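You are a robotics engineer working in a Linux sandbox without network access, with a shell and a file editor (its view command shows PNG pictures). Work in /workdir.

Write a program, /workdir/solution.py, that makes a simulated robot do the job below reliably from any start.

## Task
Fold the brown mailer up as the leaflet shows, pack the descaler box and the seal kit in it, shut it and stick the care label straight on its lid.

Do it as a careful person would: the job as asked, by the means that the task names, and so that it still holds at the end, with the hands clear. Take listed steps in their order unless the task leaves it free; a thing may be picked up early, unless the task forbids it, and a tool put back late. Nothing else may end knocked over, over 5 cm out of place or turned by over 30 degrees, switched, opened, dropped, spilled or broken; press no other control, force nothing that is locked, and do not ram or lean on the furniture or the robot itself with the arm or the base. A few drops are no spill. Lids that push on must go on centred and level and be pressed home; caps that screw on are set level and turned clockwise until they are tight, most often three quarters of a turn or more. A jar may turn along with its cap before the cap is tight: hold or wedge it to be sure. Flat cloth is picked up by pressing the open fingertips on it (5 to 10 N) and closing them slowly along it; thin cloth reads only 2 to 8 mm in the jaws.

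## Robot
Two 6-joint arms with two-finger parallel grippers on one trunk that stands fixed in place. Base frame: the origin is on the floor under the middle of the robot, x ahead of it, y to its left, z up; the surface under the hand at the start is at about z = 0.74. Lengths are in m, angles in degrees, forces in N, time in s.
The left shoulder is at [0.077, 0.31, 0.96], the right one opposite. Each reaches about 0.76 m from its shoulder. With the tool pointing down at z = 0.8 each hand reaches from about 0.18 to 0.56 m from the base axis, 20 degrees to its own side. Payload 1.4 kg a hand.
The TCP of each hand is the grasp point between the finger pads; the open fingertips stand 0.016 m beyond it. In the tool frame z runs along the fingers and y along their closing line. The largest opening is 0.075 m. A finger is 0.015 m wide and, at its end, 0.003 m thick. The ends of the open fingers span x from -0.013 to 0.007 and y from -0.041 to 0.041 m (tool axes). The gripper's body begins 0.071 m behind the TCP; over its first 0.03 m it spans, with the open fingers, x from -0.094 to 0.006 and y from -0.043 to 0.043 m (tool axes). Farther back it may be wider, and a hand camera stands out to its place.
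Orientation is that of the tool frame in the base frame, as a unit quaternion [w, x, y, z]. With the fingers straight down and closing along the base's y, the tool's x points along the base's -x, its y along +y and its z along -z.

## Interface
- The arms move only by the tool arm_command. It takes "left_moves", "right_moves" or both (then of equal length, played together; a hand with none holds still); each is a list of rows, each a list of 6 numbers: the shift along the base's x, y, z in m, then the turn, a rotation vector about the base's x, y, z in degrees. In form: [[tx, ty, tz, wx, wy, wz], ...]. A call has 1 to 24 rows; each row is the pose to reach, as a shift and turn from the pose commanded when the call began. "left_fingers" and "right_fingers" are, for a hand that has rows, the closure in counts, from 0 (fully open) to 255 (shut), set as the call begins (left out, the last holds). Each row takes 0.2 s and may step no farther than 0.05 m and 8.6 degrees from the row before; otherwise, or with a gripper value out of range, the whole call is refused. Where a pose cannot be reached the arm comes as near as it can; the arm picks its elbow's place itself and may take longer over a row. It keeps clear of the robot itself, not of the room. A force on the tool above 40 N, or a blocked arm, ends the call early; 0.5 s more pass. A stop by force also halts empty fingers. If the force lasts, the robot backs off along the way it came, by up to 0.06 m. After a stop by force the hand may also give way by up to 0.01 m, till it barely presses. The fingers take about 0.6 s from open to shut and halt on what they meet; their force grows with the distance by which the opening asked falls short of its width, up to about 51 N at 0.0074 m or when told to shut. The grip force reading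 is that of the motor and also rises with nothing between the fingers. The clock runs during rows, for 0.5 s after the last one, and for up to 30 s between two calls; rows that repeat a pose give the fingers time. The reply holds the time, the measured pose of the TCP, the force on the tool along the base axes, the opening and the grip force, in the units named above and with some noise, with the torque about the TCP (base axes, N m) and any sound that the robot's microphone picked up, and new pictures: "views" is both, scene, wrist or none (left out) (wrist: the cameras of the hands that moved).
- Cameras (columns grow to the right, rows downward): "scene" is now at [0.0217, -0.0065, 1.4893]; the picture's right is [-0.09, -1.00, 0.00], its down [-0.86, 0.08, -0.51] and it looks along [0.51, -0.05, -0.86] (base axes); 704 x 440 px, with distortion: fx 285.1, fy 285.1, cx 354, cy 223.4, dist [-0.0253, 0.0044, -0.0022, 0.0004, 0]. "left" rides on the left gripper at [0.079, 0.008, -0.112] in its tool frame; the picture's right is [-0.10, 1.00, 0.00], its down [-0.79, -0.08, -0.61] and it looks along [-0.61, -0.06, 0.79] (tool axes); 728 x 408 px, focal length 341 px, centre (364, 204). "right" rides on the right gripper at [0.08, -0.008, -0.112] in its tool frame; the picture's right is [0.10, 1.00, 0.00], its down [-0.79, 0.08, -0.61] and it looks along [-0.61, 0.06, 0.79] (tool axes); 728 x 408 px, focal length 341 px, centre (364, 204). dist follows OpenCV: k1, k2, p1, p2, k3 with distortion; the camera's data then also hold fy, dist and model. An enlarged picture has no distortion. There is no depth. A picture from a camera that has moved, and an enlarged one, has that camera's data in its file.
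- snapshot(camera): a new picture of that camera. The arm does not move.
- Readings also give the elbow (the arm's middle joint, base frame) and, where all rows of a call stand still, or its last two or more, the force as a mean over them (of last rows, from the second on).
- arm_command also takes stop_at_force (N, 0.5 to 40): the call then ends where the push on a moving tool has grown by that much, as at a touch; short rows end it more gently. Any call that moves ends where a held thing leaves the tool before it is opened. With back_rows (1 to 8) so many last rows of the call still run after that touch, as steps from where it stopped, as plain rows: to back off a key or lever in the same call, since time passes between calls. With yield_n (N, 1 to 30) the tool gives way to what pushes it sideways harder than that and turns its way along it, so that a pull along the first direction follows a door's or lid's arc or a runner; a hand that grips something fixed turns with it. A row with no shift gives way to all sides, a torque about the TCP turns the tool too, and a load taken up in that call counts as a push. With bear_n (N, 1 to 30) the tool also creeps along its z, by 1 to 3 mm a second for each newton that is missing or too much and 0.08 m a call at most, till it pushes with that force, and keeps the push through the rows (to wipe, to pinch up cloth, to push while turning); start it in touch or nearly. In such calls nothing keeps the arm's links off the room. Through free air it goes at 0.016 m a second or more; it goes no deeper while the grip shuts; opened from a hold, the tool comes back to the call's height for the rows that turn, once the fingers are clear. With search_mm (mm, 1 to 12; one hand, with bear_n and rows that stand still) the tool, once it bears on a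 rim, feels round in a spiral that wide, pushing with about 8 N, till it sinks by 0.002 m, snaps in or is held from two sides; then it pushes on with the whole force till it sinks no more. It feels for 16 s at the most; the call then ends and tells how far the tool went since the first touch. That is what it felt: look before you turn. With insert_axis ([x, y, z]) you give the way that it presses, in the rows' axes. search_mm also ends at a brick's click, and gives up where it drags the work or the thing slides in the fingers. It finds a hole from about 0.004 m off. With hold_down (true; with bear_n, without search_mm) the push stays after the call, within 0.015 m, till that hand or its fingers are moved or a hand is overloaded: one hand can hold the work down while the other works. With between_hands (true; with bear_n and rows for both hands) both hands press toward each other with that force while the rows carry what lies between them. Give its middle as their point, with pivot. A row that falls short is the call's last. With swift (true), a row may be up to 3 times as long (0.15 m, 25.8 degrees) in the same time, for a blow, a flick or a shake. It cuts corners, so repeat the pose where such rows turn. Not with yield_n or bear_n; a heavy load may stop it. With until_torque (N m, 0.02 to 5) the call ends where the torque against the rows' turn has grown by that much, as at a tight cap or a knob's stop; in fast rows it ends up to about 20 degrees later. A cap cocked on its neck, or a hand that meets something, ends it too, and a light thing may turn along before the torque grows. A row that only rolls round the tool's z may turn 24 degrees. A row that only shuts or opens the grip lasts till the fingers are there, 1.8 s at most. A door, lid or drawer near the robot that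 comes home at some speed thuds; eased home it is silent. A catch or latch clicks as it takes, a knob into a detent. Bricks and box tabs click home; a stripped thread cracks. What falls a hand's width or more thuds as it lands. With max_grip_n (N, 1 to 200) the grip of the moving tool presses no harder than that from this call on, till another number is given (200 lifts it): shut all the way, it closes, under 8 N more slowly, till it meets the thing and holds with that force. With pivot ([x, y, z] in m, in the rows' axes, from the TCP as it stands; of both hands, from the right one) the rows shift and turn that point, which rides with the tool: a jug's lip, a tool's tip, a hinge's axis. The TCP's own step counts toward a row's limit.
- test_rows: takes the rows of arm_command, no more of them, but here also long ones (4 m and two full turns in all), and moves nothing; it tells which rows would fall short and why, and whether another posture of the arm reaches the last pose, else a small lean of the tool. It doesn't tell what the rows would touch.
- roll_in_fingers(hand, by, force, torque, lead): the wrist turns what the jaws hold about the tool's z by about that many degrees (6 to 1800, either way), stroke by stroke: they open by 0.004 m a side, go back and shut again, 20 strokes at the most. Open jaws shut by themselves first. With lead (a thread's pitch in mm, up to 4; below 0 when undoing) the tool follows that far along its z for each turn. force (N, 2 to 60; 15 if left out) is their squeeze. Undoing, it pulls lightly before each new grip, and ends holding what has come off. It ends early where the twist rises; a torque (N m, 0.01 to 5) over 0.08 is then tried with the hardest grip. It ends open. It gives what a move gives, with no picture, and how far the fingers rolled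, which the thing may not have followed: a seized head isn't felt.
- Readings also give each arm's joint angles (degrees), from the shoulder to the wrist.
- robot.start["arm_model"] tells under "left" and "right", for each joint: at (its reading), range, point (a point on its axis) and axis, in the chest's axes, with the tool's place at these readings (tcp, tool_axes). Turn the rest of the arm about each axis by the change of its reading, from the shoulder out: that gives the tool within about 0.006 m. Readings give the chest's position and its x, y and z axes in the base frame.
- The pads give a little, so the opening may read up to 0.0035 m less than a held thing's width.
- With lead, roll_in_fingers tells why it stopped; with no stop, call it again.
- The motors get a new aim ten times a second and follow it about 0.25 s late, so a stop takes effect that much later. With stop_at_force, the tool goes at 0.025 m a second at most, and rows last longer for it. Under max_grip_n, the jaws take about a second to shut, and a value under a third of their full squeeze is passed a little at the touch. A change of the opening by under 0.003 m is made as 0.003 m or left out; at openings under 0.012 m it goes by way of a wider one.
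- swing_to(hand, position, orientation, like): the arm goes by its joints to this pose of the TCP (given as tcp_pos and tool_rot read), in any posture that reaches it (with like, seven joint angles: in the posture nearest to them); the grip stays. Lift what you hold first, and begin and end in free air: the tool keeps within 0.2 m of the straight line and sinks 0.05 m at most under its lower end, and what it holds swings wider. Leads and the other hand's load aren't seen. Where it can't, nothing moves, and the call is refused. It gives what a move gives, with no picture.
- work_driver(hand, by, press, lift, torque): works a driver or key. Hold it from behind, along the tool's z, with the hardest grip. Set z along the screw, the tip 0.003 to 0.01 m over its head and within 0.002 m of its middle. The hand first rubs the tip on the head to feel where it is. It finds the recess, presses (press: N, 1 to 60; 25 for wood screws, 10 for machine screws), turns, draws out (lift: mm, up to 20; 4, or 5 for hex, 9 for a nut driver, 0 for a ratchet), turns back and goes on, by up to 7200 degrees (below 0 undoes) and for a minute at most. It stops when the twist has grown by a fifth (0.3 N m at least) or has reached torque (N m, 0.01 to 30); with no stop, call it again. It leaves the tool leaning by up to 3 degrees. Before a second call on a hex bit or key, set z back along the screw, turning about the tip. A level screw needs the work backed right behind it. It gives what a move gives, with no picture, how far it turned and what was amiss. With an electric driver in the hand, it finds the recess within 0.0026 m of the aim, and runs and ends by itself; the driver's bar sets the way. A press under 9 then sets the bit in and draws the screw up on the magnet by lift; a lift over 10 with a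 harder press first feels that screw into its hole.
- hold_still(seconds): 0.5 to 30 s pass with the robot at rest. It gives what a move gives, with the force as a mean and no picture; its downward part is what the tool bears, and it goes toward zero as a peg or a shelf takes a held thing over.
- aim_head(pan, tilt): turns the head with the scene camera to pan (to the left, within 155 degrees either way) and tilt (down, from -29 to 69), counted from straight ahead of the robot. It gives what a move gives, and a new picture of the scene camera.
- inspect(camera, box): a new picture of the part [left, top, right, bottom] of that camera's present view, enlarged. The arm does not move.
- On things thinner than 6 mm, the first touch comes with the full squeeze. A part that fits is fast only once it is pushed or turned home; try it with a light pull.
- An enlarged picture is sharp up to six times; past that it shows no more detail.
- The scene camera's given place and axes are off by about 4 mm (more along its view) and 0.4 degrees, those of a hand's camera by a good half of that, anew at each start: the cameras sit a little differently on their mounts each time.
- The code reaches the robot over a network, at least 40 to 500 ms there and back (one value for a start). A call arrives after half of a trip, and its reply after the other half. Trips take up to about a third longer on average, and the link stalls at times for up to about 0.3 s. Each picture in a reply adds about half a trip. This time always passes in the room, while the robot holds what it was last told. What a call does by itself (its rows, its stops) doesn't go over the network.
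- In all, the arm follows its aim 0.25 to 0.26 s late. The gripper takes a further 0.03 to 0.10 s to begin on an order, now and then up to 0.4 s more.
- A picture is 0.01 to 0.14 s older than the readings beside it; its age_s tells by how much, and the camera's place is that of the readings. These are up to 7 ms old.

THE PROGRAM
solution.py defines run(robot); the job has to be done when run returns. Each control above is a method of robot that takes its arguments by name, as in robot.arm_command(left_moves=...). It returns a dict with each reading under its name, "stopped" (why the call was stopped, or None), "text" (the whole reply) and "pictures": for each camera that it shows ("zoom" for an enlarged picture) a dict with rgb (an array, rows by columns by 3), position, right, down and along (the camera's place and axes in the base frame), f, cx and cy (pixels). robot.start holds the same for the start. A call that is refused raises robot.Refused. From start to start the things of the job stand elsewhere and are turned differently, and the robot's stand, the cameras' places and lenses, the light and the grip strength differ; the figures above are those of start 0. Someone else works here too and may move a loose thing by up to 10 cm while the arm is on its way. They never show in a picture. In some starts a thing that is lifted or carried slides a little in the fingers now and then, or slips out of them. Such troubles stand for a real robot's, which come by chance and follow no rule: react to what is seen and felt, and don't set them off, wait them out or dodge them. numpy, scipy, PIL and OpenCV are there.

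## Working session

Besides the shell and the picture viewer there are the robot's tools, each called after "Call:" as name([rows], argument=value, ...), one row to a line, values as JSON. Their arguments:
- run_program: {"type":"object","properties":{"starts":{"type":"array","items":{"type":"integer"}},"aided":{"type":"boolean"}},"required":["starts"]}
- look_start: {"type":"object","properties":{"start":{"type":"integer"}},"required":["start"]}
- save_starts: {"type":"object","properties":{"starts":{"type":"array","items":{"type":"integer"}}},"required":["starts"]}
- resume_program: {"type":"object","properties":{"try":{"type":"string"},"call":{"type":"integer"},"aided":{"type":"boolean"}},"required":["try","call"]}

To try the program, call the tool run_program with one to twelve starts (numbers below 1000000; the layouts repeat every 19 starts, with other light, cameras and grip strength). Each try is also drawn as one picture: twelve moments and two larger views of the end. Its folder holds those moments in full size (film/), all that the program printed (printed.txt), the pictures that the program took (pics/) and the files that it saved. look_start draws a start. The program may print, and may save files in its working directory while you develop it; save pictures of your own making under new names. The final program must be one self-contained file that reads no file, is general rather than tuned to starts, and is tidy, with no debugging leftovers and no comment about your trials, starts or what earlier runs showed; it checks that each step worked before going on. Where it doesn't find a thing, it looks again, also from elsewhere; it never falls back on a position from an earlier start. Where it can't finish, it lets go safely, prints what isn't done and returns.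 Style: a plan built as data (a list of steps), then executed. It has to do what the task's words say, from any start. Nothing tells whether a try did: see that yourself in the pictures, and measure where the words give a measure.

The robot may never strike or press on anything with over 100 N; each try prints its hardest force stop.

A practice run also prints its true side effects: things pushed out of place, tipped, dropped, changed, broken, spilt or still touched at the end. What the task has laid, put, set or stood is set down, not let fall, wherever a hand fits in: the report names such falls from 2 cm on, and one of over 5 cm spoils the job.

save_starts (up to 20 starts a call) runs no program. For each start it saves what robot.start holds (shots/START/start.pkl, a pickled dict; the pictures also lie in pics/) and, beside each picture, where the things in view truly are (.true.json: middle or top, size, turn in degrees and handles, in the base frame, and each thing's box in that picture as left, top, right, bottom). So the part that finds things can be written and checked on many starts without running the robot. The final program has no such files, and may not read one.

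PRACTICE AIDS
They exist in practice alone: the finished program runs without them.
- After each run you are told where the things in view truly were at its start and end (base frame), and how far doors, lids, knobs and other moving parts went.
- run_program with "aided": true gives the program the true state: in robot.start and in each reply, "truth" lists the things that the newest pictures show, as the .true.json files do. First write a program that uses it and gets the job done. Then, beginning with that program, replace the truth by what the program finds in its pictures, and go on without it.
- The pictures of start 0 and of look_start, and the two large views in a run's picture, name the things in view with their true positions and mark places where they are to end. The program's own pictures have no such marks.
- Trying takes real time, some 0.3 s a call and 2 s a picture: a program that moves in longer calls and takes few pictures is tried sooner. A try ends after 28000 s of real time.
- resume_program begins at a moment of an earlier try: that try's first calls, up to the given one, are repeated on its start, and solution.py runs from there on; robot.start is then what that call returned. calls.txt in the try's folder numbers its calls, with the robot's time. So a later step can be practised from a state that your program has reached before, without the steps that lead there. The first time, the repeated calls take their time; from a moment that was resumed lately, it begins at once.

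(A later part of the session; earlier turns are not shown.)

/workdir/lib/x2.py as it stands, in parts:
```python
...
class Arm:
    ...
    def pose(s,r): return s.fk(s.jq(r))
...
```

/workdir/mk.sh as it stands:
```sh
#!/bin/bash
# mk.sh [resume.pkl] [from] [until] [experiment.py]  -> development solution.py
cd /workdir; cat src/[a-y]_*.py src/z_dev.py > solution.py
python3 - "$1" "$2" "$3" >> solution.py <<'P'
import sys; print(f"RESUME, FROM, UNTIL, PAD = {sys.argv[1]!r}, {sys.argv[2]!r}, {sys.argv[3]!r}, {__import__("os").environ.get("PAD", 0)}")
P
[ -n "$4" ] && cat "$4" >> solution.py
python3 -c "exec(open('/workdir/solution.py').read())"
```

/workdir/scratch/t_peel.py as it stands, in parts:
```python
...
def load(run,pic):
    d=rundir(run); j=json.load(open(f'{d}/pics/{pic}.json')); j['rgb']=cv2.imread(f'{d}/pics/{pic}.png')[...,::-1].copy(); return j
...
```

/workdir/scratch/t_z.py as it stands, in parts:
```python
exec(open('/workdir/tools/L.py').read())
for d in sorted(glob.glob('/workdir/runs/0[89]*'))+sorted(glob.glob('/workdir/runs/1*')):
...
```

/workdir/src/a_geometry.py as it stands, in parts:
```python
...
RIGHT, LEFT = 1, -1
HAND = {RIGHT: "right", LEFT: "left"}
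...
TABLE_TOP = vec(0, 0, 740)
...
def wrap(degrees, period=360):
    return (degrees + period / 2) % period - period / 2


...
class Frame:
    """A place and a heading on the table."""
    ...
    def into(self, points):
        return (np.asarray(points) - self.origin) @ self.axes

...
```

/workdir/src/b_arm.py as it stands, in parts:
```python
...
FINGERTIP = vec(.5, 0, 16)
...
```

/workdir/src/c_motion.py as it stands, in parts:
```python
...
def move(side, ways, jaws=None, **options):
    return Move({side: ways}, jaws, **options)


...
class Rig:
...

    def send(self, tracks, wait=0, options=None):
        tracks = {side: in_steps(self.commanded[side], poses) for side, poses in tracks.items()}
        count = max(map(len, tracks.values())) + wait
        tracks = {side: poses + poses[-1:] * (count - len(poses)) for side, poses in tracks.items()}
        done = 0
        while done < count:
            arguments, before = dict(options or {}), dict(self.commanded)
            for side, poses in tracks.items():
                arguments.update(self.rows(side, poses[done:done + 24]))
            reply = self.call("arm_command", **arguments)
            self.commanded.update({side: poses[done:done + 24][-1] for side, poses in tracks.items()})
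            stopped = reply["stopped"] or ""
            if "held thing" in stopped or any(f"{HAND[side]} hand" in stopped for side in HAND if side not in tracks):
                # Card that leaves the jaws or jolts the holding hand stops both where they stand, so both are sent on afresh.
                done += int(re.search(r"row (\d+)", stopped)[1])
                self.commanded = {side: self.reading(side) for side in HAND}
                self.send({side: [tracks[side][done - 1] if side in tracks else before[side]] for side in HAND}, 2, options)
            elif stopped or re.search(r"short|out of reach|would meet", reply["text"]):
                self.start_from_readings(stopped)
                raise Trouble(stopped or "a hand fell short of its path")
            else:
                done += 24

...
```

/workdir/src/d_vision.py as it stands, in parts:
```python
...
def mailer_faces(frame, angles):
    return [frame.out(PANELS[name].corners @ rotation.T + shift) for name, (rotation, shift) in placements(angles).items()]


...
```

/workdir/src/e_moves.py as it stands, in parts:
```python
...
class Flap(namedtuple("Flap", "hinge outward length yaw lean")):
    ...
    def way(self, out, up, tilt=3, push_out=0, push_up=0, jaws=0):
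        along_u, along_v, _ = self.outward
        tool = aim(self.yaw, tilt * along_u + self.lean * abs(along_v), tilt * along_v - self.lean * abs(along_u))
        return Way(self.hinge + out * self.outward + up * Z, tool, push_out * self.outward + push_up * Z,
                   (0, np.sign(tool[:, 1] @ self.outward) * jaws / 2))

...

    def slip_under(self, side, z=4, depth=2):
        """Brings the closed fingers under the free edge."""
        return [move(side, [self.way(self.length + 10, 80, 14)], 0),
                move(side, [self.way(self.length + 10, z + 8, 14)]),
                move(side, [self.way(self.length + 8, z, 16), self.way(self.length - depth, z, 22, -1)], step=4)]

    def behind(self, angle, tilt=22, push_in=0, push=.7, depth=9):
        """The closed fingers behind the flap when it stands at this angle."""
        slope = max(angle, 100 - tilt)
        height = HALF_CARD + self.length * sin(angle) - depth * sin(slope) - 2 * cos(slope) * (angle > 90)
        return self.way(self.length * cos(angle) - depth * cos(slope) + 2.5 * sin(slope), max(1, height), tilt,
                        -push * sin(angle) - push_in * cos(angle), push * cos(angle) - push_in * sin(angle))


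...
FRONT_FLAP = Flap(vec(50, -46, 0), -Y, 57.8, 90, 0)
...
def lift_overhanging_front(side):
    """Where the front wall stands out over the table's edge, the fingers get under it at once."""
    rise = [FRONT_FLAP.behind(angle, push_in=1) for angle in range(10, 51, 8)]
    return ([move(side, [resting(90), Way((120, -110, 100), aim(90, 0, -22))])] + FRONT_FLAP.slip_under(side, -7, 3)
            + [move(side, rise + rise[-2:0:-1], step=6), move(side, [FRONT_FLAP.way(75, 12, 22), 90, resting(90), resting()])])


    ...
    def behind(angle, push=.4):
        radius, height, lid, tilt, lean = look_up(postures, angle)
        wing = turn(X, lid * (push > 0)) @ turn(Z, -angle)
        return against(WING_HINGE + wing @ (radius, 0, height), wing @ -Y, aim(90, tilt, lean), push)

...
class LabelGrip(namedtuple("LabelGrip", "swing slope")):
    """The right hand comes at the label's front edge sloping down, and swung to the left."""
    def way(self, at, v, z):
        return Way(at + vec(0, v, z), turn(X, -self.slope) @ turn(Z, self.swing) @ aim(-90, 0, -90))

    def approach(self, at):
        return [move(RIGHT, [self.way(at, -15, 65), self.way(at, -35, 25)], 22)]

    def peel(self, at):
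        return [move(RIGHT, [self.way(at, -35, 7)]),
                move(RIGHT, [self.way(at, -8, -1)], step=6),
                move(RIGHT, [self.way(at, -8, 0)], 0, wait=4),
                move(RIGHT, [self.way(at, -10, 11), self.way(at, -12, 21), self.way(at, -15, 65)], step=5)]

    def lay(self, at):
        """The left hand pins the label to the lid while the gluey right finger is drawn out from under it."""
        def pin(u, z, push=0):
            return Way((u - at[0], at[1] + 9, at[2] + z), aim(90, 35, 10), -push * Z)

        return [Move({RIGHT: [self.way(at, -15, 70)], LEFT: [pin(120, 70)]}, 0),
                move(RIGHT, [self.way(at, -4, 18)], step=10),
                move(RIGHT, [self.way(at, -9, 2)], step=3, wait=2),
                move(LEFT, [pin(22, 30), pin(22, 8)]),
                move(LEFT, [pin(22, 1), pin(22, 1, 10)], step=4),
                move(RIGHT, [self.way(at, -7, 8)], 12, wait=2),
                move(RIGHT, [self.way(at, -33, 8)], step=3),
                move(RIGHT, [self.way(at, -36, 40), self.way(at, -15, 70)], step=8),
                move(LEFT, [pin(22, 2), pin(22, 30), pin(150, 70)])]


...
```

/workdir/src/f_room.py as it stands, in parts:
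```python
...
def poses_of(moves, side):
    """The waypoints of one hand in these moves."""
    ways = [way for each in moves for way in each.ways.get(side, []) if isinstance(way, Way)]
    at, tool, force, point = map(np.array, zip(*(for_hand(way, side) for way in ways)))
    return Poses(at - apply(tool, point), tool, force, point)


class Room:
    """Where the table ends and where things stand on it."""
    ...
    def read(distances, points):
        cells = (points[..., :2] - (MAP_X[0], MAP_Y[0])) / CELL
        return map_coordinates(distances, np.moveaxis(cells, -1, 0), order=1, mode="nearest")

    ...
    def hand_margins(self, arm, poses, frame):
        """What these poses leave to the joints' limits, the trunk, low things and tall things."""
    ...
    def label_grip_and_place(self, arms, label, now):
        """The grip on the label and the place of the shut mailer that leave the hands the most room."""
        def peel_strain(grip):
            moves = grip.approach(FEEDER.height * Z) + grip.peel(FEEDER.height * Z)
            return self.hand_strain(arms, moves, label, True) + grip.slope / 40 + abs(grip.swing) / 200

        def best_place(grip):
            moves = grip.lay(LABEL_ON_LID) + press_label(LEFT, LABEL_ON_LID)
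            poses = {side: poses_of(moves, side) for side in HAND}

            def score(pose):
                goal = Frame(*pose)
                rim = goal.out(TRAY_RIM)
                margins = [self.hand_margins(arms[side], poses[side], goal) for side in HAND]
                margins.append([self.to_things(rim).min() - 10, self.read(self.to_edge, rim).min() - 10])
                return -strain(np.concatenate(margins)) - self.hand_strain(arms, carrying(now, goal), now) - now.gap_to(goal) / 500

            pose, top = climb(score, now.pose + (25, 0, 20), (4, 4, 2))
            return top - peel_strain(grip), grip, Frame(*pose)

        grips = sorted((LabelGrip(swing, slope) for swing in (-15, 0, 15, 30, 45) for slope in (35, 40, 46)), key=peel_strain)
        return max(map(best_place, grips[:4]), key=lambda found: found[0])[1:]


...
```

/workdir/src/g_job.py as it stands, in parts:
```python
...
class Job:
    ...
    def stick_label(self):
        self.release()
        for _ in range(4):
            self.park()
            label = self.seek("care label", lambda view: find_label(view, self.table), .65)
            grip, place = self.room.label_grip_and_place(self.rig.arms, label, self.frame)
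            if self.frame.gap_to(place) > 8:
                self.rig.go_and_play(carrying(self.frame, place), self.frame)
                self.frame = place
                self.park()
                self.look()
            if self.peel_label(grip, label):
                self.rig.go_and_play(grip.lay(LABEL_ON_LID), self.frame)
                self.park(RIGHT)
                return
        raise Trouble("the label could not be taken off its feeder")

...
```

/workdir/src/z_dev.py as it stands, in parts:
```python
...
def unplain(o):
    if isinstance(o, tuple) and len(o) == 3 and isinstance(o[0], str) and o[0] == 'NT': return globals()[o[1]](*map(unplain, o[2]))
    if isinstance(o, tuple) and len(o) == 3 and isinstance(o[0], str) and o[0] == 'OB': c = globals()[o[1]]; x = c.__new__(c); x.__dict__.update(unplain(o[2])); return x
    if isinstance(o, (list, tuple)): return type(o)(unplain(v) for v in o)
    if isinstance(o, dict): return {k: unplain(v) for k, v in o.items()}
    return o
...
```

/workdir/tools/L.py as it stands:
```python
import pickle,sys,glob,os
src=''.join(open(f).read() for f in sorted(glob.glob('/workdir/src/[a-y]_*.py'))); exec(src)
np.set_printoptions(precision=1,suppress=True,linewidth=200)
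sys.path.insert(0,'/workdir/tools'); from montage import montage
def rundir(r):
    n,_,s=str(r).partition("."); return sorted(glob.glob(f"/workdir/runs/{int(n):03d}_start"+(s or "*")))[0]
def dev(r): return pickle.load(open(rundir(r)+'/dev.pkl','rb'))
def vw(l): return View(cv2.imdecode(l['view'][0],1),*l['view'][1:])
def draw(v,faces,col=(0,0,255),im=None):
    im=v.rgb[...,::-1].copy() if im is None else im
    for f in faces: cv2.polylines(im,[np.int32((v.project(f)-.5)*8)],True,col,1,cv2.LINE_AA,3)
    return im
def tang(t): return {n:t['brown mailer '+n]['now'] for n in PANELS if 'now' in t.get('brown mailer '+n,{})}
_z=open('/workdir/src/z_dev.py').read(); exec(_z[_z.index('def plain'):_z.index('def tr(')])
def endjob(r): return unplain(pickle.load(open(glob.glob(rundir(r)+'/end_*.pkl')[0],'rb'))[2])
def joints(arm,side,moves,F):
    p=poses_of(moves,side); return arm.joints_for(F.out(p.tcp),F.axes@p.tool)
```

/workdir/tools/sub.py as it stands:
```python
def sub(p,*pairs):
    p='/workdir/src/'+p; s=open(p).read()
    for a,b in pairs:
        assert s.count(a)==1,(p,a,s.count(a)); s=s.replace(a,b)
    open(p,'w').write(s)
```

```bash
cd /workdir; cat > scratch/t_f.py <<'E'
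exec(open('/workdir/tools/L.py').read())
D=dev(sys.argv[1]); a,b=int(sys.argv[2]),int(sys.argv[3])
for n,step,name,k,r,meas,goal in D['log']:
    if a<=n<=b and name=='arm_command':
        t={x['name']:x for x in r.get('truth') or []}; L=t.get('care label'); o=f"#{n} F{np.array(r['right_wrist_force']).round()} T{np.array(r['right_torque']).round(1)} q{np.array(r['right_joint angles']).round()} w{r['right_grip_width']*1000:.1f} g{r['right_grasp_force']}"
        if L:
            if 'F0' not in globals(): F0=Frame(*np.array(L['centre'][:2])*1000,L['yaw'])
            p=meas[1][0]+meas[1][1]@FINGERTIP; o+=f" tip{F0.into(p).round(1)} label{F0.into(np.array(L['centre'])*1000-TABLE_TOP).round()} t{L['tilt']}"
        print(re.sub(' +',' ',o))
E
python3 scratch/t_f.py 94.2 434 442; for s in 10 11 12 4; do grep -A3 '^\[33\]' runs/094_start$s/printed.txt | grep -E 'label \[|peel' | head -2; grep peel_label runs/094_start$s/printed.txt; done; python3 scratch/t_f.py 94.12 451 459;  python3 scratch/t_f.py 94.11 486 494; ls runs/094_start2/pics | tail -20
```

```text
#434 F[-1. -3. 1.] T[0. 0. 0.] q[-55. -17. 0. 160. -1. 55. 58.] w0.0 g41.6 tip[ 1.4 -17.4 140.5] label[ 0. 0. 75.] t0
#435 F[ 1. -0. 3.] T[ 0.1 0. -0. ] q[-60. -8. 0. 166. -14. 52. 54.] w22.0 g0.0 tip[ 1.5 -37.9 100. ] label[ 0. 0. 75.] t0
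#437 F[1. 1. 3.] T[ 0.1 0.1 -0. ] q[-61. -2. 0. 167. -20. 51. 52.] w22.0 g0.1 tip[ 3.1 -40.3 84.8] label[ 0. 0. 75.] t0
#438 F[-2. 2. 3.] T[0.1 0.1 0.1] q[-55. 6. 0. 165. -29. 55. 58.] w22.0 g0.1 tip[ 3. -12.8 76.9] label[ 0. 0. 75.] t0
#439 F[-1. 1. 2.] T[0. 0. 0.] q[-55. 6. 0. 165. -28. 54. 58.] w0.2 g54.0 tip[ 2.5 -12.9 80.1] label[-0. 3. 78.] t9
#440 F[-1. -0. 1.] T[-0. -0. 0.] q[-55. 6. 0. 165. -29. 54. 58.] w22.2 g0.1 tip[ 3.6 -12.7 79.7] label[ 1. -7. 70.] t33
#441 F[ 2. 0. -2.] T[-0.1 -0. -0.1] q[-68. -15. 0. 164. 2. 47. 45.] w22.2 g0.0 tip[ 5. -60.5 116. ] label[ 2. -55. 97.] t42
#442 F[-2. 1. -1.] T[ 0. -0.1 -0. ] q[-34. 10. 0. 103. 68. 89. -31.] w22.2 g0.0 tip[ 50.1 -44.9 186.7] label[ 59. -39. 172.] t90
  label [ 0.9 -2.6  0. ] 0.5 78 1.0
  label [24.5 66.7  0. ] 1.8 98 0.56
  peel_label (np.True_, (0, 35), array([ 415.6, -363.1,  -78.9]))
  label [1.6 0.1 0. ] 0.5 78 0.71
  label [-10.2 219.9   0. ] -10.2 78 0.39
  peel_label (True, (45, 40), array([ 304.6, -315.6,  -71.2]))
  label [ 2.9 -1.9  0. ] 0.4 78 1.0
  label [ 33.5 102.2   0. ] 17.1 75 0.42
  peel_label (True, (0, 35), array([ 465.8, -464.8,  -83. ]))
  label [-0.6 -3.   0. ] 0.7 80 0.8
  label [ 50.6 -26.2   0. ] 41.3 79 0.26
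  peel_label (True, (0, 35), array([ 498.4, -384.5, -126.4]))
#451 F[-0. 0. 2.] T[-0. 0. -0.] q[-45. 17. 0. 130. -12. 48. 50.] w0.0 g38.9 tip[ -3. -16. 139.4] label[ 0. 0. 75.] t0
#452 F[-0. -0. 3.] T[ 0. 0.1 -0.1] q[-48. 22. 0. 136. -21. 47. 47.] w22.0 g0.0 tip[ -3.3 -35.4 99.4] label[ 0. 0. 75.] t0
#454 F[ 2. -1. -2.] T[ 0. 0.1 -0. ] q[-48. 26. 0. 135. -23. 46. 46.] w22.0 g0.0 tip[ 0.4 -37.2 83.8] label[ 0. 0. 75.] t0
#455 F[-1. 1. 1.] T[0. 0. 0.] q[-44. 30. 0. 131. -26. 49. 50.] w22.0 g0.1 tip[ 0.3 -9. 77.7] label[ 0. 0. 75.] t0
#456 F[-0. 0. -0.] T[ 0. -0. 0.] q[-44. 29. 0. 131. -26. 49. 50.] w0.3 g52.7 tip[ 1.2 -7.4 82.1] label[-1. 2. 81.] t6
#457 F[ 2. 0. -2.] T[-0. -0. -0.1] q[-45. 17. 0. 129. -10. 48. 49.] w0.3 g52.8 tip[ 1. -16.5 143.4] label[ -1. -6. 138.] t17
#459 F[ 2. -0. -2.] T[0. 0. 0.] q[ 36. 6. 0. 150. -33. 107. 101.] w0.3 g52.8 tip[-401.2 -2.6 131.6] label[-402. 10. 124.] t36
#486 F[ 1. -1. -1.] T[-0. 0. 0.] q[-44. 32. 0. 120. 65. 35. -15.] w0.0 g39.9 tip[ -2.9 -18.8 138.8] label[ 0. 0. 75.] t0
#487 F[0. 1. 1.] T[ 0.1 0. -0. ] q[-48. 39. 0. 122. 60. 38. -20.] w22.0 g0.1 tip[ -2.4 -37.8 99.1] label[ 0. 0. 75.] t0
#489 F[-0. 3. 1.] T[-0.1 -0. -0. ] q[-48. 43. 0. 121. 58. 38. -21.] w22.0 g0.1 tip[ 1.1 -38.9 83.3] label[ 0. 0. 75.] t0
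#490 F[-0. -2. -1.] T[0. 0. 0.] q[-43. 44. 0. 119. 54. 35. -14.] w22.0 g0.0 tip[ 1.2 -9.8 77.8] label[ 0. 0. 75.] t0
#491 F[-2. -2. 5.] T[-0.2 -0.1 -0. ] q[-43. 43. 0. 119. 57. 34. -13.] w0.3 g57.0 tip[-0.3 -9.1 91.2] label[-1. 4. 86.] t38
#492 F[ 0. 0. -0.] T[-0. -0. -0.] q[-44. 32. 0. 119. 67. 36. -16.] w0.3 g57.2 tip[ 1.1 -17.8 144.4] label[ 0. -5. 134.] t40
#494 F[ 0. 0. -0.] T[0. 0. 0.1] q[ 12. 18. 0. 133. -10. 52. 76.] w0.3 g57.2 tip[-186.4 168.3 125. ] label[-183. 179. 117.] t47
497_zoom.json
497_zoom.png
504_zoom.json
504_zoom.png
511_zoom.json
511_zoom.png
514_zoom.json
514_zoom.png
518_scene.json
518_scene.png
519_zoom.json
519_zoom.png
522_scene.json
522_scene.png
523_zoom.json
523_zoom.png
526_scene.json
526_scene.png
527_zoom.json
527_zoom.png
```

```bash
cd /workdir; cat > scratch/t_l.py <<'E'
exec(open('/workdir/tools/L.py').read())
D=dev(sys.argv[1]); on=False; last=None
for n,step,name,k,r,meas,goal in D['log']:
    t={x['name']:x for x in r.get('truth') or []}; L=t.get('care label'); m=t.get('brown mailer')
    if m: M=Frame(*np.array(m['centre'][:2])*1000,m['yaw'])
    if 'label' in step and name=='arm_command' and L:
        c=np.array(L['centre'])*1000-TABLE_TOP; key=(*c,L['yaw'],L['tilt'])
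        if key==last: continue
        if last is None: F0=Frame(*c[:2],L['yaw'])
        last=key; F=F0 if np.linalg.norm(c[:2]-F0.origin[:2])<60 else M
        p=meas[1][0]+meas[1][1]@FINGERTIP
        print(re.sub(' +',' ',f"#{n} w{r['right_grip_width']*1000:.1f} tip{F.into(p).round(1)} label{F.into(c).round()} y{wrap(L['yaw']-F.yaw):.0f} t{L['tilt']} box {M.pose}"))
E
for s in 11 12 4 10; do echo $s; python3 scratch/t_l.py 94.$s; done
```

```text
11
#472 w42.0 tip[132.5 -87.9 190.7] label[ 0. 0. 75.] y0 t0 box [372. 50. -95.]
#491 w0.3 tip[-0.3 -9.1 91.2] label[-1. 4. 86.] y-3 t38 box [400. 40. -78.]
#492 w0.3 tip[ 1.1 -17.8 144.4] label[ 0. -5. 134.] y-1 t40 box [400. 40. -78.]
#494 w0.3 tip[122.6 -19.5 125. ] label[125. -8. 117.] y1 t47 box [400. 40. -78.]
#495 w0.3 tip[ 21.6 -16.8 129.1] label[ 21. -7. 122.] y-2 t40 box [400. 40. -78.]
#496 w0.3 tip[ 20.1 -18.4 128.7] label[ 21. -8. 121.] y-2 t40 box [400. 40. -78.]
#498 w0.3 tip[19.8 -7.3 78.3] label[19. 4. 73.] y-2 t40 box [400. 40. -78.]
#499 w0.3 tip[17.5 -8.6 74.9] label[18. 4. 71.] y-1 t37 box [401. 41. -78.]
#502 w0.3 tip[17.7 -8.4 74.5] label[18. 3. 70.] y-1 t40 box [401. 41. -78.]
#503 w12.3 tip[17.8 -4.9 80. ] label[19. 6. 74.] y10 t54 box [401. 41. -78.]
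#504 w12.3 tip[ 20.1 -29.7 79. ] label[18. -3. 67.] y-1 t18 box [401. 41. -78.]
#505 w12.3 tip[ 20.5 -18.4 132.6] label[19. -3. 66.] y-2 t15 box [401. 41. -78.]
#506 w12.3 tip[ 20.5 -18.3 132.6] label[19. -4. 58.] y-4 t3 box [401. 41. -78.]
12
#437 w42.3 tip[ -20.6 -195.2 189.5] label[ 0. 0. 75.] y0 t0 box [403. -95. -87.]
#456 w0.3 tip[ 1.2 -7.4 82.1] label[-1. 2. 81.] y-1 t6 box [426. -48. -78.]
#457 w0.3 tip[ 1. -16.5 143.4] label[ -1. -6. 138.] y0 t17 box [426. -48. -78.]
#459 w0.3 tip[ 18.2 -15.6 131.6] label[ 19. -3. 124.] y0 t36 box [426. -48. -78.]
#460 w0.3 tip[ 18. -15.8 131.4] label[ 19. -4. 124.] y0 t36 box [426. -48. -78.]
#462 w0.3 tip[18.7 -4.7 78. ] label[18. 6. 72.] y0 t32 box [426. -48. -78.]
#463 w0.3 tip[ 19.7 -10.6 61.6] label[20. 3. 63.] y0 t1 box [426. -47. -78.]
#466 w0.3 tip[ 19.1 -11.3 60.6] label[19. 2. 62.] y0 t3 box [426. -48. -78.]
#467 w12.2 tip[20.2 -7.8 66.8] label[19. 2. 63.] y0 t3 box [426. -48. -78.]
#468 w12.2 tip[ 18.6 -34.6 68.6] label[20. 2. 58.] y0 t3 box [426. -48. -78.]
4
#416 w41.6 tip[ 203.5 -129.8 190. ] label[ 0. 0. 75.] y0 t0 box [366. -60. -96.]
#436 w0.0 tip[-2. -4.5 84. ] label[ 2. 3. 81.] y0 t8 box [393. -56. -79.]
#437 w0.0 tip[ -2.2 -13.4 146.3] label[ 2. -7. 135.] y0 t37 box [393. -56. -79.]
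#439 w0.0 tip[ 22.2 -11.8 133.6] label[ 24. -4. 126.] y0 t38 box [393. -56. -79.]
#440 w0.0 tip[ 22.6 -11.6 134.1] label[ 24. -4. 126.] y0 t37 box [393. -56. -79.]
#441 w0.0 tip[ 22.6 -11.6 134.1] label[ 24. -4. 127.] y0 t37 box [393. -56. -79.]
#442 w0.0 tip[23.5 -1.2 77.5] label[24. 8. 71.] y0 t30 box [393. -56. -79.]
#443 w0.0 tip[24.5 -5.8 62.1] label[25. 4. 63.] y0 t1 box [393. -56. -79.]
#446 w0.0 tip[23.9 -5.5 60.8] label[25. 4. 62.] y0 t3 box [392. -57. -79.]
#447 w12.3 tip[23.5 -1.3 67.7] label[25. 4. 64.] y0 t3 box [392. -57. -79.]
#448 w12.3 tip[ 23.1 -27.2 68.2] label[25. 4. 59.] y0 t3 box [392. -57. -79.]
10
#494 w42.0 tip[ 75.7 -164.9 192.2] label[ 0. 0. 75.] y0 t0 box [385. -14. -92.]
#514 w0.2 tip[-0.1 -9.9 78.1] label[ 0. 0. 80.] y0 t2 box [413. -34. -74.]
#515 w0.2 tip[ 0.4 -16.9 143.5] label[ 1. -8. 143.] y0 t13 box [413. -34. -74.]
#517 w0.2 tip[ 20.7 -14.3 128.7] label[ 20. -4. 130.] y0 t12 box [413. -34. -74.]
#518 w0.2 tip[ 20.8 -14.4 128.7] label[ 20. -4. 129.] y0 t12 box [413. -34. -74.]
#520 w0.2 tip[21.4 -2.9 78.3] label[18. 7. 78.] y0 t12 box [413. -34. -74.]
#521 w0.2 tip[20.8 -8.8 62. ] label[18. 2. 64.] y0 t5 box [413. -34. -74.]
#522 w0.2 tip[20.8 -8.9 61.9] label[19. 2. 64.] y0 t4 box [413. -34. -74.]
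#525 w12.2 tip[21.4 -7.4 66.4] label[19. 2. 63.] y0 t4 box [413. -34. -74.]
#526 w12.2 tip[ 20.8 -32.7 68.6] label[19. 2. 60.] y0 t4 box [413. -34. -74.]
#528 w12.2 tip[ 22.3 -14.2 130.5] label[19. 2. 58.] y0 t3 box [413. -34. -74.]
```

```bash
cd /workdir; python3 - <<'E'
exec(open('tools/sub.py').read())
sub('e_moves.py',('''    rise = [FRONT_FLAP.behind(angle, push_in=1) for angle in range(10, 51, 8)]
''','''    rise, fall = ([FRONT_FLAP.behind(angle, push_in=push) for angle in angles]
                  for angles, push in ((range(10, 51, 8), 3.5), (range(42, 17, -8), .5)))
'''),('''[move(side, rise + rise[-2:0:-1], step=6), move''','''[move(side, rise + fall, step=6), move'''),
('''    def slip_under(self, side, z=4, depth=2):''','''    def slip_under(self, side, z=4, depth=2, push=1):'''),
('''self.way(self.length - depth, z, 22, -1)]''','''self.way(self.length - depth, z, 22, -push)]'''),
('''FRONT_FLAP.slip_under(side, -7, 3)''','''FRONT_FLAP.slip_under(side, -7, 2, 3)'''),
('''                move(RIGHT, [self.way(at, -8, 0)], 0, wait=4),
                move(RIGHT, [self.way(at, -10, 11), self.way(at, -12, 21), self.way(at, -15, 65)], step=5)]''',
'''                move(RIGHT, [self.way(at, -8, 0)], 0, wait=8, grip=7),
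                move(RIGHT, [self.way(at, -8, 3)], 0, wait=3, grip=200),
                move(RIGHT, [self.way(at, -10, 11), self.way(at, -12, 21), self.way(at, -15, 65)], step=5)]'''),
('''                move(RIGHT, [self.way(at, -9, 2)], step=3, wait=2),
''','''                move(RIGHT, [self.way(at, -6, 11)], step=3),
                move(RIGHT, [self.way(at, -9, 2)], 0, step=2, wait=3, grip=10),
'''),
('''                move(RIGHT, [self.way(at, -7, 8)], 12, wait=2),''','''                move(RIGHT, [self.way(at, -7, 8)], 12, wait=2, grip=200),'''))
sub('c_motion.py',('''    def send(self, tracks, wait=0, options=None):''','''    def send(self, tracks, wait=0, options=None, patience=3):'''),
('''            stopped = reply["stopped"] or ""
            if "held thing" in stopped or any(f"{HAND[side]} hand" in stopped for side in HAND if side not in tracks):
                # Card that leaves the jaws or jolts the holding hand stops both where they stand, so both are sent on afresh.
''','''            stopped = reply["stopped"] or ""
            at_rest = [side for side in HAND if np.linalg.norm(self.commanded[side][0] - before[side][0]) < 8 and count < 12 or side not in tracks]
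            if patience and ("held thing" in stopped or any(f"{HAND[side]} hand" in stopped for side in at_rest)):
                # Card that leaves the jaws or jolts a hand at rest stops both where they stand, so both are sent on afresh.
'''),
('''for side in HAND}, 2, options)''','''for side in HAND}, 2, options, patience - 1)'''))
E
grep -n "def send" -A26 src/c_motion.py; ls runs/094_start11/*.pkl runs/094_start3/*.pkl runs/094_start2/s3*
```

```text
173:    def send(self, tracks, wait=0, options=None, patience=3):
174-        tracks = {side: in_steps(self.commanded[side], poses) for side, poses in tracks.items()}
175-        count = max(map(len, tracks.values())) + wait
176-        tracks = {side: poses + poses[-1:] * (count - len(poses)) for side, poses in tracks.items()}
177-        done = 0
178-        while done < count:
179-            arguments, before = dict(options or {}), dict(self.commanded)
180-            for side, poses in tracks.items():
181-                arguments.update(self.rows(side, poses[done:done + 24]))
182-            reply = self.call("arm_command", **arguments)
183-            self.commanded.update({side: poses[done:done + 24][-1] for side, poses in tracks.items()})
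184-            stopped = reply["stopped"] or ""
185-            at_rest = [side for side in HAND if np.linalg.norm(self.commanded[side][0] - before[side][0]) < 8 and count < 12 or side not in tracks]
186-            if patience and ("held thing" in stopped or any(f"{HAND[side]} hand" in stopped for side in at_rest)):
187-                # Card that leaves the jaws or jolts a hand at rest stops both where they stand, so both are sent on afresh.
188-                done += int(re.search(r"row (\d+)", stopped)[1])
189-                self.commanded = {side: self.reading(side) for side in HAND}
190-                self.send({side: [tracks[side][done - 1] if side in tracks else before[side]] for side in HAND}, 2, options, patience - 1)
191-            elif stopped or re.search(r"short|out of reach|would meet", reply["text"]):
192-                self.start_from_readings(stopped)
193-                raise Trouble(stopped or "a hand fell short of its path")
194-            else:
195-                done += 24
196-
197-    def start_from_readings(self, stopped):
198-        """After a movement has gone wrong, each hand is sent to where it stands."""
199-        for side, hand in HAND.items():
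runs/094_start11/dev.pkl
runs/094_start11/end_520.pkl
runs/094_start11/s00_5.pkl
runs/094_start11/s01_10.pkl
runs/094_start11/s02_42.pkl
runs/094_start11/s03_58.pkl
runs/094_start11/s04_79.pkl
runs/094_start11/s05_129.pkl
runs/094_start11/s06_131.pkl
runs/094_start11/s07_145.pkl
runs/094_start11/s08_182.pkl
runs/094_start11/s09_193.pkl
runs/094_start11/s10_203.pkl
runs/094_start11/s11_222.pkl
runs/094_start11/s12_234.pkl
runs/094_start11/s13_243.pkl
runs/094_start11/s14_257.pkl
runs/094_start11/s15_271.pkl
runs/094_start11/s16_281.pkl
runs/094_start11/s17_288.pkl
runs/094_start11/s18_304.pkl
runs/094_start11/s19_311.pkl
runs/094_start11/s20_316.pkl
runs/094_start11/s21_340.pkl
runs/094_start11/s22_364.pkl
runs/094_start11/s23_376.pkl
runs/094_start11/s24_393.pkl
runs/094_start11/s25_410.pkl
runs/094_start11/s26_412.pkl
runs/094_start11/s27_424.pkl
runs/094_start11/s28_430.pkl
runs/094_start11/s29_444.pkl
runs/094_start11/s30_450.pkl
runs/094_start11/s31_460.pkl
runs/094_start11/s32_471.pkl
runs/094_start11/s33_508.pkl
runs/094_start11/s34_518.pkl
runs/094_start11/s35_520.pkl
runs/094_start2/s30_398.pkl
runs/094_start2/s31_408.pkl
runs/094_start2/s32_419.pkl
runs/094_start3/dev.pkl
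runs/094_start3/end_212.pkl
runs/094_start3/s00_5.pkl
runs/094_start3/s01_10.pkl
runs/094_start3/s02_41.pkl
runs/094_start3/s03_41.pkl
runs/094_start3/s04_63.pkl
runs/094_start3/s05_118.pkl
runs/094_start3/s06_120.pkl
runs/094_start3/s07_134.pkl
runs/094_start3/s08_151.pkl
```

```bash
cd /workdir; python3 - <<'E'
exec(open('tools/sub.py').read())
sub('c_motion.py',('''            at_rest = [side for side in HAND if np.linalg.norm(self.commanded[side][0] - before[side][0]) < 8 and count < 12 or side not in tracks]
''','''            at_rest = [side for side in HAND if all(np.linalg.norm(tcp - before[side][0]) < 15 for tcp, _ in tracks.get(side, []))]
'''))
E
PAD=0 ./mk.sh 094_start11/s32_471.pkl; grep -n '^ *4\(69\|70\|71\|72\)' runs/094_start11/calls.txt | cut -c1-150; grep -c eased runs/094_start11/printed.txt; sed -n 1,3p runs/094_start11/calls.txt | cut -c1-150
```

```text
469:469 1133.4 s arm_command
470:470 1138.4 s arm_command
471:471 1138.6 s inspect
472:472 1143.0 s arm_command
1
1 4.8 s arm_command
2 7.1 s arm_command
3 8.4 s aim_head
```

Call:
resume_program(try="094_start11", call=470, aided=true)

```text
start 11: the program ran to its end; ended at 1268 s after 51 calls; force stops 0; side effects: none; picture: runs/095_start11/film.png
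truly, at the start (base frame, m): brown mailer middle [0.279, 0.106, 0.741], turned -106.0 degrees; descaler box middle [0.337, 0.342, 0.758], turned -89.0 degrees; brown mailer inside top [0.283, 0.105, 0.742], turned -106.0 degrees; seal kit middle [0.421, 0.347, 0.758], turned -84.0 degrees; care label middle [0.308, -0.315, 0.815], turned -71.0 degrees; brown mailer right wall top middle [0.241, -0.03, 0.741], turned to -0.0 degrees (shut 90.0, open 0.0); brown mailer right inner wall middle [0.232, -0.059, 0.741], turned to -0.0 degrees (shut 90.0, open 0.0); brown mailer right outer wall middle [0.249, 0.001, 0.741], turned to -0.0 degrees (shut 90.0, open 0.0); brown mailer right back ear middle [0.323, -0.008, 0.741], turned to -0.0 degrees (shut 90.0, open 0.0); care set board middle [0.379, 0.344, 0.745], turned -87.0 degrees; brown mailer left inner wall middle [0.326, 0.272, 0.741], turned to -0.0 degrees (shut 90.0, open 0.0); brown mailer left wall top middle [0.318, 0.242, 0.741], turned to -0.1 degrees (shut 90.0, open 0.0); brown mailer right front ear middle [0.182, 0.032, 0.741], turned to 0.0 degrees (shut 90.0, open 0.0); brown mailer left outer wall middle [0.309, 0.212, 0.741], turned to 0.0 degrees (shut 90.0, open 0.0); brown mailer right lid wing middle [0.397, -0.025, 0.741], turned to -0.0 degrees (shut 90.0, open 0.0); brown mailer left front ear middle [0.236, 0.221, 0.741], turned to -0.0 degrees (shut 90.0, open 0.0)
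truly, at the end (base frame, m): brown mailer middle [0.4, 0.04, 0.741], turned -78.0 degrees; descaler box middle [0.403, 0.01, 0.751], turned -167.0 degrees; brown mailer inside top [0.404, 0.041, 0.742], turned -78.0 degrees; seal kit middle [0.394, 0.066, 0.751], turned -167.0 degrees; care label middle [0.401, 0.02, 0.798], turned -82.0 degrees; care set board middle [0.378, 0.372, 0.744], turned -87.0 degrees; label feeder middle [0.365, -0.296, 0.777], turned -71.0 degrees; trim ring middle [0.481, 0.52, 0.758], turned -90.0 degrees; trim ring middle [0.481, 0.59, 0.758], turned -90.0 degrees; panel dial middle [0.529, 0.52, 0.756], turned -90.0 degrees; panel dial rack middle [0.521, 0.555, 0.749], turned -90.0 degrees; panel dial middle [0.529, 0.59, 0.756], turned -90.0 degrees; display bezel middle [0.569, 0.555, 0.753], turned -90.0 degrees; brown mailer left wall top middle [0.383, 0.117, 0.799], turned to 91.6 degrees (shut 90.0, open 0.0); brown mailer left outer wall middle [0.383, 0.119, 0.77], turned to 89.6 degrees (shut 90.0, open 0.0); brown mailer left front ear middle [0.357, 0.111, 0.768], turned to 89.9 degrees (shut 90.0, open 0.0)
truly, parts that move: brown mailer right wall top turns from 90 (shut) to 0 (open) degrees: -0 at the start, -0 to 102.6 on the way, 94.7 at the end; brown mailer right inner wall turns from 90 (shut) to 0 (open) degrees: -0 at the start, -0 to 109.6 on the way, 84.6 at the end; brown mailer right outer wall turns from 90 (shut) to 0 (open) degrees: -0 at the start, -0.5 to 90.5 on the way, 89.6 at the end; brown mailer right back ear turns from 90 (shut) to 0 (open) degrees: -0 at the start, -26.5 to 166.1 on the way, 90 at the end; brown mailer left inner wall turns from 90 (shut) to 0 (open) degrees: -0 at the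 start, -0.1 to 111.1 on the way, 87.7 at the end; brown mailer left wall top turns from 90 (shut) to 0 (open) degrees: -0.1 at the start, -0.1 to 97.8 on the way, 91.6 at the end; brown mailer right front ear turns from 90 (shut) to 0 (open) degrees: 0 at the start, -24.6 to 169.2 on the way, 89.9 at the end; brown mailer left outer wall turns from 90 (shut) to 0 (open) degrees: 0 at the start, -0.3 to 90.5 on the way, 89.6 at the end

[33] stick the label on the lid  #485 [396.7  39.5 -78. ] e[-2.3 -0.5  0. ] s0.95 tf=115/88
  label [ 1.4 -0.4  0. ] 0.2 78 0.71
  label [ 51.  151.7   0. ] 0.0 78 0
  peel_label (True, (45, 40), array([ 304.5, -315.6,  -71.2]))

[34] press the label on  #511 [397.2  39.6 -77.8] e[-2.8 -0.4  0.2] s0.93 tf=115/88
  label [ 1.  -4.4  0. ] -4.6 60 0.68
  #519 [397.5  37.5 -77.8] e[-2.5 -2.5  0.2] s0.96 tf=115/88
  label [-1.3 -4.6  0. ] -4.5 60 0.68

[35] take the hands awayMOVED
  #479 brown mailer [ 27. -10.   0.] near 94 in stick the label on the lid
  #479 descaler box [ 37. -10.   0.] near 63 in stick the label on the lid
  #479 seal kit [ 20. -10.   0.] near 67 in stick the label on the lid
  #508 care label [ -8.  -2. -15.] near 93 in stick the label on the lid


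 DONE calls 522 real 805 sim 1268.1 clicks 2 retries [] box [400.  40. -78.] seal [-27.  -0.  11.] y-89 t0 desc [30. -3. 11.] y-89 t0 care [20. -3. 58.] y-4 t3 llw=98 rlw=98 rwt=95 riw=85
```

```bash
cd /workdir; python3 scratch/t_l.py 95.11; ls runs/095_start11/film | head -20
```

```text
#472 w42.0 tip[132.3 -87.9 190.9] label[ 0. 0. 75.] y0 t0 box [372. 50. -95.]
#491 w0.3 tip[-0.7 -8.6 90.6] label[-1. 4. 86.] y-3 t36 box [399. 40. -78.]
#492 w0.3 tip[-0.9 -8.6 91.4] label[-1. 4. 86.] y-3 t39 box [399. 40. -78.]
#493 w0.3 tip[ 0.6 -18.3 143.4] label[ 1. -7. 133.] y-1 t40 box [399. 40. -78.]
#495 w0.3 tip[123.1 -19.6 124.8] label[126. -8. 117.] y2 t47 box [399. 40. -78.]
#496 w0.3 tip[ 21. -16.5 130.5] label[ 23. -6. 123.] y-1 t40 box [399. 40. -78.]
#498 w0.3 tip[ 20.6 -17. 129.1] label[ 22. -6. 122.] y-1 t40 box [399. 40. -78.]
#499 w0.3 tip[18.8 -4.7 78.8] label[20. 6. 73.] y-1 t40 box [399. 40. -78.]
#500 w0.3 tip[17.9 -6.2 73.8] label[20. 6. 71.] y-1 t39 box [400. 40. -78.]
#501 w0.3 tip[17.4 -6.4 74.5] label[19. 6. 71.] y-1 t37 box [400. 40. -78.]
#502 w0.3 tip[17.4 -6.4 74.5] label[18. 5. 71.] y-1 t37 box [400. 40. -78.]
#504 w0.3 tip[17.4 -6.3 74.3] label[18. 4. 70.] y-1 t38 box [400. 40. -78.]
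#505 w12.3 tip[17.1 -2.7 80.2] label[19. 9. 74.] y10 t58 box [400. 40. -78.]
#506 w12.3 tip[ 19. -27.8 79.3] label[19. 4. 72.] y-3 t54 box [400. 40. -78.]
#507 w12.3 tip[ 19.8 -17.2 129.6] label[19. 5. 73.] y-3 t56 box [400. 40. -78.]
#508 w12.3 tip[ 19.9 -17. 129.8] label[20. -3. 58.] y-4 t2 box [400. 40. -78.]
#514 w12.3 tip[ 470.9 -233.6 190.9] label[20. -3. 58.] y-4 t3 box [400. 40. -78.]
00_0s.png
01_38s.png
02_92s.png
03_134s.png
04_201s.png
05_286s.png
06_448s.png
07_619s.png
08_766s.png
09_901s.png
10_1116s.png
11_1268s.png
```

```bash
cd /workdir; cat > scratch/t_grip.py <<'E'
exec(open('/workdir/tools/L.py').read())
rooms=pickle.load(open('/workdir/scratch/rooms19.pkl','rb'))
d,m=rooms[11]; arms=unplain(pickle.load(open(glob.glob('/workdir/runs/094_start11/s05_*.pkl')[0],'rb'))[2]).rig.arms
for s in sorted(rooms):
    d,m=rooms[s]; F=Frame(*m['frame']); G=[Frame(*g) for g in m['goods']]
    if m['label'] is None: print(s,'none'); continue
    L=Frame(*m['label']); R=Room(vw(m),m['table'],mailer_faces(F,{}),G,L); o=f'{s} {L.pose.round()}'
    for sw in (0,15,30,38,45):
        o+=f' |{sw}:'
        for sl in (35,40,46,52):
            g=LabelGrip(sw,sl); mm=R.hand_margins(arms[1],poses_of(g.approach(75*Z)+g.peel(75*Z),1),L)[:2]; o+=f" {int(mm.min())}{'jt'[mm.argmin()]}"
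    if R.hand_margins(arms[1],poses_of(LabelGrip(0,35).approach(75*Z)+LabelGrip(0,35).peel(75*Z),1),L)[:2].min()<25: print(o)
E
python3 scratch/t_grip.py
```

```text
0 [ 294. -394.  -91.] |0: -10t -1t 8t 16t |15: -13t -5t -1t 5t |30: -10t -8t -2t 6t |38: -10t -4t -2t 0t |45: -15t -7t 1t 4t
1 [ 430. -327.  -99.] |0: 9j 20j 36j 53j |15: 26j 36j 50j 66j |30: 58j 66j 78j 91j |38: 54t 66t 82t 96t |45: 53t 63t 79t 93t
2 [ 318. -428.  -99.] |0: 1t 3t 8t 16t |15: -6t 2t 11t 18t |30: -4t 5t 14t 16t |38: -9t 0t 9t 19t |45: -4t -2t 2t 12t
4 [ 498. -385. -126.] |0: 19j 15j 12j 10j |15: 44j 41j 38j 35j |30: 60j 58j 56j 54j |38: 60j 65j 64j 62j |45: 62j 71j 69j 68j
5 [ 476. -268. -115.] |0: -2j -6j -9j -10j |15: 29j 25j 21j 19j |30: 36j 44j 43j 40j |38: 29j 50j 51j 49j |45: 28j 57j 57j 55j
11 [ 305. -316.  -71.] |0: 2t 4t 8t 17t |15: 2t 12t 15t 19t |30: 5t 8t 15t 26t |38: 15t 18t 22t 27t |45: 13t 22t 31t 35t
```

```bash
cd /workdir; python3 - <<'E'
exec(open('tools/sub.py').read())
sub('e_moves.py',('''                move(RIGHT, [self.way(at, -6, 11)], step=3),
                move(RIGHT, [self.way(at, -9, 2)], 0, step=2, wait=3, grip=10),
''','''                move(RIGHT, [self.way(at, -9, 2)], step=3, wait=2),
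'''),
('''12, wait=2, grip=200),''','''12, wait=2),'''))
sub('f_room.py',('(-15, 0, 15, 30, 45)','(-15, 0, 15, 28)'))
E
PAD=1900 ./mk.sh
```

```text
(no output)
```

Call:
run_program(starts=[192,193,195,196,198,199,204,208], aided=true)

```text
start 192: the program ran to its end; ended at 1237 s after 474 calls; force stops 0; side effects: none; picture: runs/096_start192/film.png
truly, at the start (base frame, m): brown mailer middle [0.33, -0.107, 0.741], turned -94.0 degrees; descaler box middle [0.275, 0.246, 0.757], turned -111.0 degrees; brown mailer inside top [0.334, -0.107, 0.742], turned -94.0 degrees; seal kit middle [0.355, 0.22, 0.757], turned -106.0 degrees; care label middle [0.321, -0.427, 0.815], turned -99.0 degrees; brown mailer left inner wall middle [0.342, 0.065, 0.741], turned to -0.0 degrees (shut 90.0, open 0.0); brown mailer left wall top middle [0.34, 0.034, 0.741], turned to -0.0 degrees (shut 90.0, open 0.0); brown mailer left outer wall middle [0.338, 0.003, 0.741], turned to -0.0 degrees (shut 90.0, open 0.0); brown mailer left front ear middle [0.264, -0.004, 0.741], turned to -0.0 degrees (shut 90.0, open 0.0); care set board middle [0.315, 0.233, 0.744], turned -108.0 degrees; brown mailer right front ear middle [0.25, -0.2, 0.741], turned to -0.0 degrees (shut 90.0, open 0.0); brown mailer right outer wall middle [0.323, -0.217, 0.741], turned to -0.0 degrees (shut 90.0, open 0.0); brown mailer front wall middle [0.256, -0.102, 0.741], turned to 0.0 degrees (shut 90.0, open 0.0); brown mailer left back ear middle [0.41, -0.014, 0.741], turned to 0.0 degrees (shut 90.0, open 0.0); brown mailer right wall top middle [0.32, -0.248, 0.741], turned to -0.0 degrees (shut 90.0, open 0.0); brown mailer right back ear middle [0.396, -0.21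, 0.741], turned to 0.0 degrees (shut 90.0, open 0.0)
truly, at the end (base frame, m): brown mailer middle [0.388, -0.053, 0.741], turned -87.0 degrees; seal kit middle [0.39, -0.029, 0.751], turned -177.0 degrees; care label middle [0.391, -0.067, 0.798], turned -88.0 degrees; label feeder middle [0.381, -0.437, 0.777], turned -99.0 degrees; trim ring middle [0.481, 0.44, 0.758], turned -90.0 degrees; trim ring middle [0.481, 0.37, 0.758], turned -90.0 degrees; care set board middle [0.315, 0.233, 0.744], turned -108.0 degrees; panel dial middle [0.529, 0.44, 0.756], turned -90.0 degrees; panel dial rack middle [0.521, 0.405, 0.749], turned -90.0 degrees; panel dial middle [0.529, 0.37, 0.756], turned -90.0 degrees; display bezel middle [0.569, 0.405, 0.753], turned -90.0 degrees; brown mailer right wall top middle [0.392, -0.131, 0.799], turned to 94.3 degrees (shut 90.0, open 0.0); brown mailer right front ear middle [0.366, -0.132, 0.768], turned to 89.9 degrees (shut 90.0, open 0.0); brown mailer right outer wall middle [0.393, -0.133, 0.77], turned to 89.6 degrees (shut 90.0, open 0.0); brown mailer right inner wall middle [0.392, -0.128, 0.77], turned to 85.0 degrees (shut 90.0, open 0.0); brown mailer right lid wing middle [0.392, -0.122, 0.776], turned to 98.1 degrees (shut 90.0, open 0.0)
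truly, parts that move: brown mailer left inner wall turns from 90 (shut) to 0 (open) degrees: -0 at the start, -0 to 106.4 on the way, 84.2 at the end; brown mailer left wall top turns from 90 (shut) to 0 (open) degrees: -0 at the start, -0 to 98.7 on the way, 95 at the end; brown mailer left outer wall turns from 90 (shut) to 0 (open) degrees: -0 at the start, -0.2 to 90.5 on the way, 89.6 at the end; brown mailer left front ear turns from 90 (shut) to 0 (open) degrees: -0 at the start, -33 to 167.5 on the way, 89.8 at the end; brown mailer right front ear turns from 90 (shut) to 0 (open) degrees: -0 at the start, -33 to 170.7 on the way, 89.9 at the end; brown mailer right outer wall turns from 90 (shut) to 0 (open) degrees: -0 at the start, -0.1 to 90.5 on the way, 89.6 at the end; brown mailer front wall turns from 90 (shut) to 0 (open) degrees: 0 at the start, 0 to 154.7 on the way, 89.3 at the end; brown mailer left back ear turns from 90 (shut) to 0 (open) degrees: 0 at the start, -29.8 to 169.5 on the way, 90 at the end
.2] s0.97 tf=113/88 llw=88/98
  label [-4.7  1.2  0. ] -1.5 60 0.67

[35] take the hands awayMOVED
  #391 brown mailer [-5. 26.  0.] near 88 in turn the right lid wing forward
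  #391 descaler box [-6. 22.  0.] near 113 in turn the right lid wing forward
  #391 seal kit [-4. 22.  0.] near 64 in turn the right lid wing forward
  #433 descaler box [9. 4. 0.] near 65 in stick the label on the lid

============================================================================================================================================================================================================================================================================================================================================================================================================================================================================================================================================================================================================================================================================================================================================================================================================================================================================================================================================================================================================================================================================================================================================================================================================================================================================================================================================================================================================================================================================================================================================================================================================================================================================================================================================================================================================================================================================================================================================================================
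 DONE calls 474 real 904 sim 1236.5 clicks 2 retries [] box [388. -53. -87.] seal [-24.   3.  11.] y-90 t0 desc [32.  2. 11.] y-89 t0 care [14.  2. 58.] y-1 t3 rwt=94 riw=85 llw=98 lwt=95 liw=84 rlw=98

start 193: the program ran to its end; ended at 333 s after 156 calls; force stops 0; side effects: none; picture: runs/096_start193/film.png
truly, at the start (base frame, m): brown mailer middle [0.454, -0.038, 0.741], turned -109.0 degrees; descaler box middle [0.484, 0.392, 0.757], turned -164.0 degrees; brown mailer inside top [0.458, -0.039, 0.742], turned -109.0 degrees; seal kit middle [0.51, 0.312, 0.757], turned -159.0 degrees; care label middle [0.539, -0.341, 0.815], turned -83.0 degrees; brown mailer left front ear middle [0.417, 0.079, 0.741], turned to -0.0 degrees (shut 90.0, open 0.0); brown mailer right front ear middle [0.353, -0.106, 0.741], turned to -0.0 degrees (shut 90.0, open 0.0); brown mailer right outer wall middle [0.418, -0.141, 0.741], turned to -0.0 degrees (shut 90.0, open 0.0); brown mailer right wall top middle [0.408, -0.171, 0.741], turned to -0.0 degrees (shut 90.0, open 0.0); brown mailer left inner wall middle [0.51, 0.125, 0.741], turned to -0.0 degrees (shut 90.0, open 0.0); brown mailer left wall top middle [0.5, 0.096, 0.741], turned to -0.0 degrees (shut 90.0, open 0.0); brown mailer right inner wall middle [0.398, -0.2, 0.741], turned to -0.0 degrees (shut 90.0, open 0.0); brown mailer front wall middle [0.383, -0.013, 0.741], turned to 0.0 degrees (shut 90.0, open 0.0); brown mailer left outer wall middle [0.49, 0.066, 0.741], turned to -0.0 degrees (shut 90.0, open 0.0); brown mailer right back ear middle [0.491, -0.154, 0.741], turned to 0.0 degrees (shut 90.0, open 0.0); care set board middle [0.497, 0.352, 0.744], turned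 -162.0 degrees
truly, at the end (base frame, m): brown mailer middle [0.53, -0.052, 0.741], turned -109.0 degrees; descaler box middle [0.484, 0.392, 0.757], turned -164.0 degrees; brown mailer inside top [0.534, -0.053, 0.742], turned -109.0 degrees; seal kit middle [0.51, 0.312, 0.757], turned -159.0 degrees; care label middle [0.539, -0.341, 0.815], turned -83.0 degrees; brown mailer right inner wall middle [0.475, -0.215, 0.741], turned to -0.0 degrees (shut 90.0, open 0.0); brown mailer right wall top middle [0.485, -0.186, 0.741], turned to 0.3 degrees (shut 90.0, open 0.0); brown mailer right outer wall middle [0.495, -0.156, 0.741], turned to -0.0 degrees (shut 90.0, open 0.0); brown mailer right back ear middle [0.568, -0.168, 0.741], turned to 0.1 degrees (shut 90.0, open 0.0); brown mailer left front ear middle [0.492, 0.065, 0.741], turned to 0.1 degrees (shut 90.0, open 0.0); label feeder middle [0.598, -0.334, 0.777], turned -83.0 degrees; brown mailer right front ear middle [0.429, -0.122, 0.741], turned to 0.1 degrees (shut 90.0, open 0.0); brown mailer front wall middle [0.459, -0.028, 0.741], turned to 0.1 degrees (shut 90.0, open 0.0); brown mailer right lid wing middle [0.641, -0.189, 0.741], turned to 0.1 degrees (shut 90.0, open 0.0); brown mailer left outer wall middle [0.565, 0.052, 0.741], turned to -0.0 degrees (shut 90.0, open 0.0); brown mailer left wall top middle [0.575, 0.082, 0.741], turned to 0.2 degrees (shut 90.0, open 0.0)
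truly, parts that move: brown mailer left front ear turns from 90 (shut) to 0 (open) degrees: -0 at the start, -0 to 0.1 on the way, 0.1 at the end; brown mailer right front ear turns from 90 (shut) to 0 (open) degrees: -0 at the start, -0 to 0.1 on the way, 0.1 at the end; brown mailer right outer wall turns from 90 (shut) to 0 (open) degrees: -0 at the start, -0 to -0 on the way, -0 at the end; brown mailer right wall top turns from 90 (shut) to 0 (open) degrees: -0 at the start, -0 to 0.3 on the way, 0.3 at the end; brown mailer left inner wall turns from 90 (shut) to 0 (open) degrees: -0 at the start, -0 to -0 on the way, -0 at the end; brown mailer left wall top turns from 90 (shut) to 0 (open) degrees: -0 at the start, -0 to 0.2 on the way, 0.2 at the end; brown mailer right inner wall turns from 90 (shut) to 0 (open) degrees: -0 at the start, -0 to -0 on the way, -0 at the end; brown mailer front wall turns from 90 (shut) to 0 (open) degrees: 0 at the start, 0 to 0.1 on the way, 0.1 at the end
447.8 -61.7  73.3] e[ -1.2  -3.7 179.3] s0.21 
  #149 [528.9 -55.5  71.1] e[  -1.1   -3.5 -179.9] s-1.59 
  #151 [605.8 -36.8 136.6] e[  75.8   15.2 -114.4] s-0.20 
  #153 [605.5 -36.6 136.6] e[  75.5   15.4 -114.4] s-0.20 
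  #155 [605.4 -36.5 136.7] e[  75.4   15.5 -114.3] s-0.20 
MOVED

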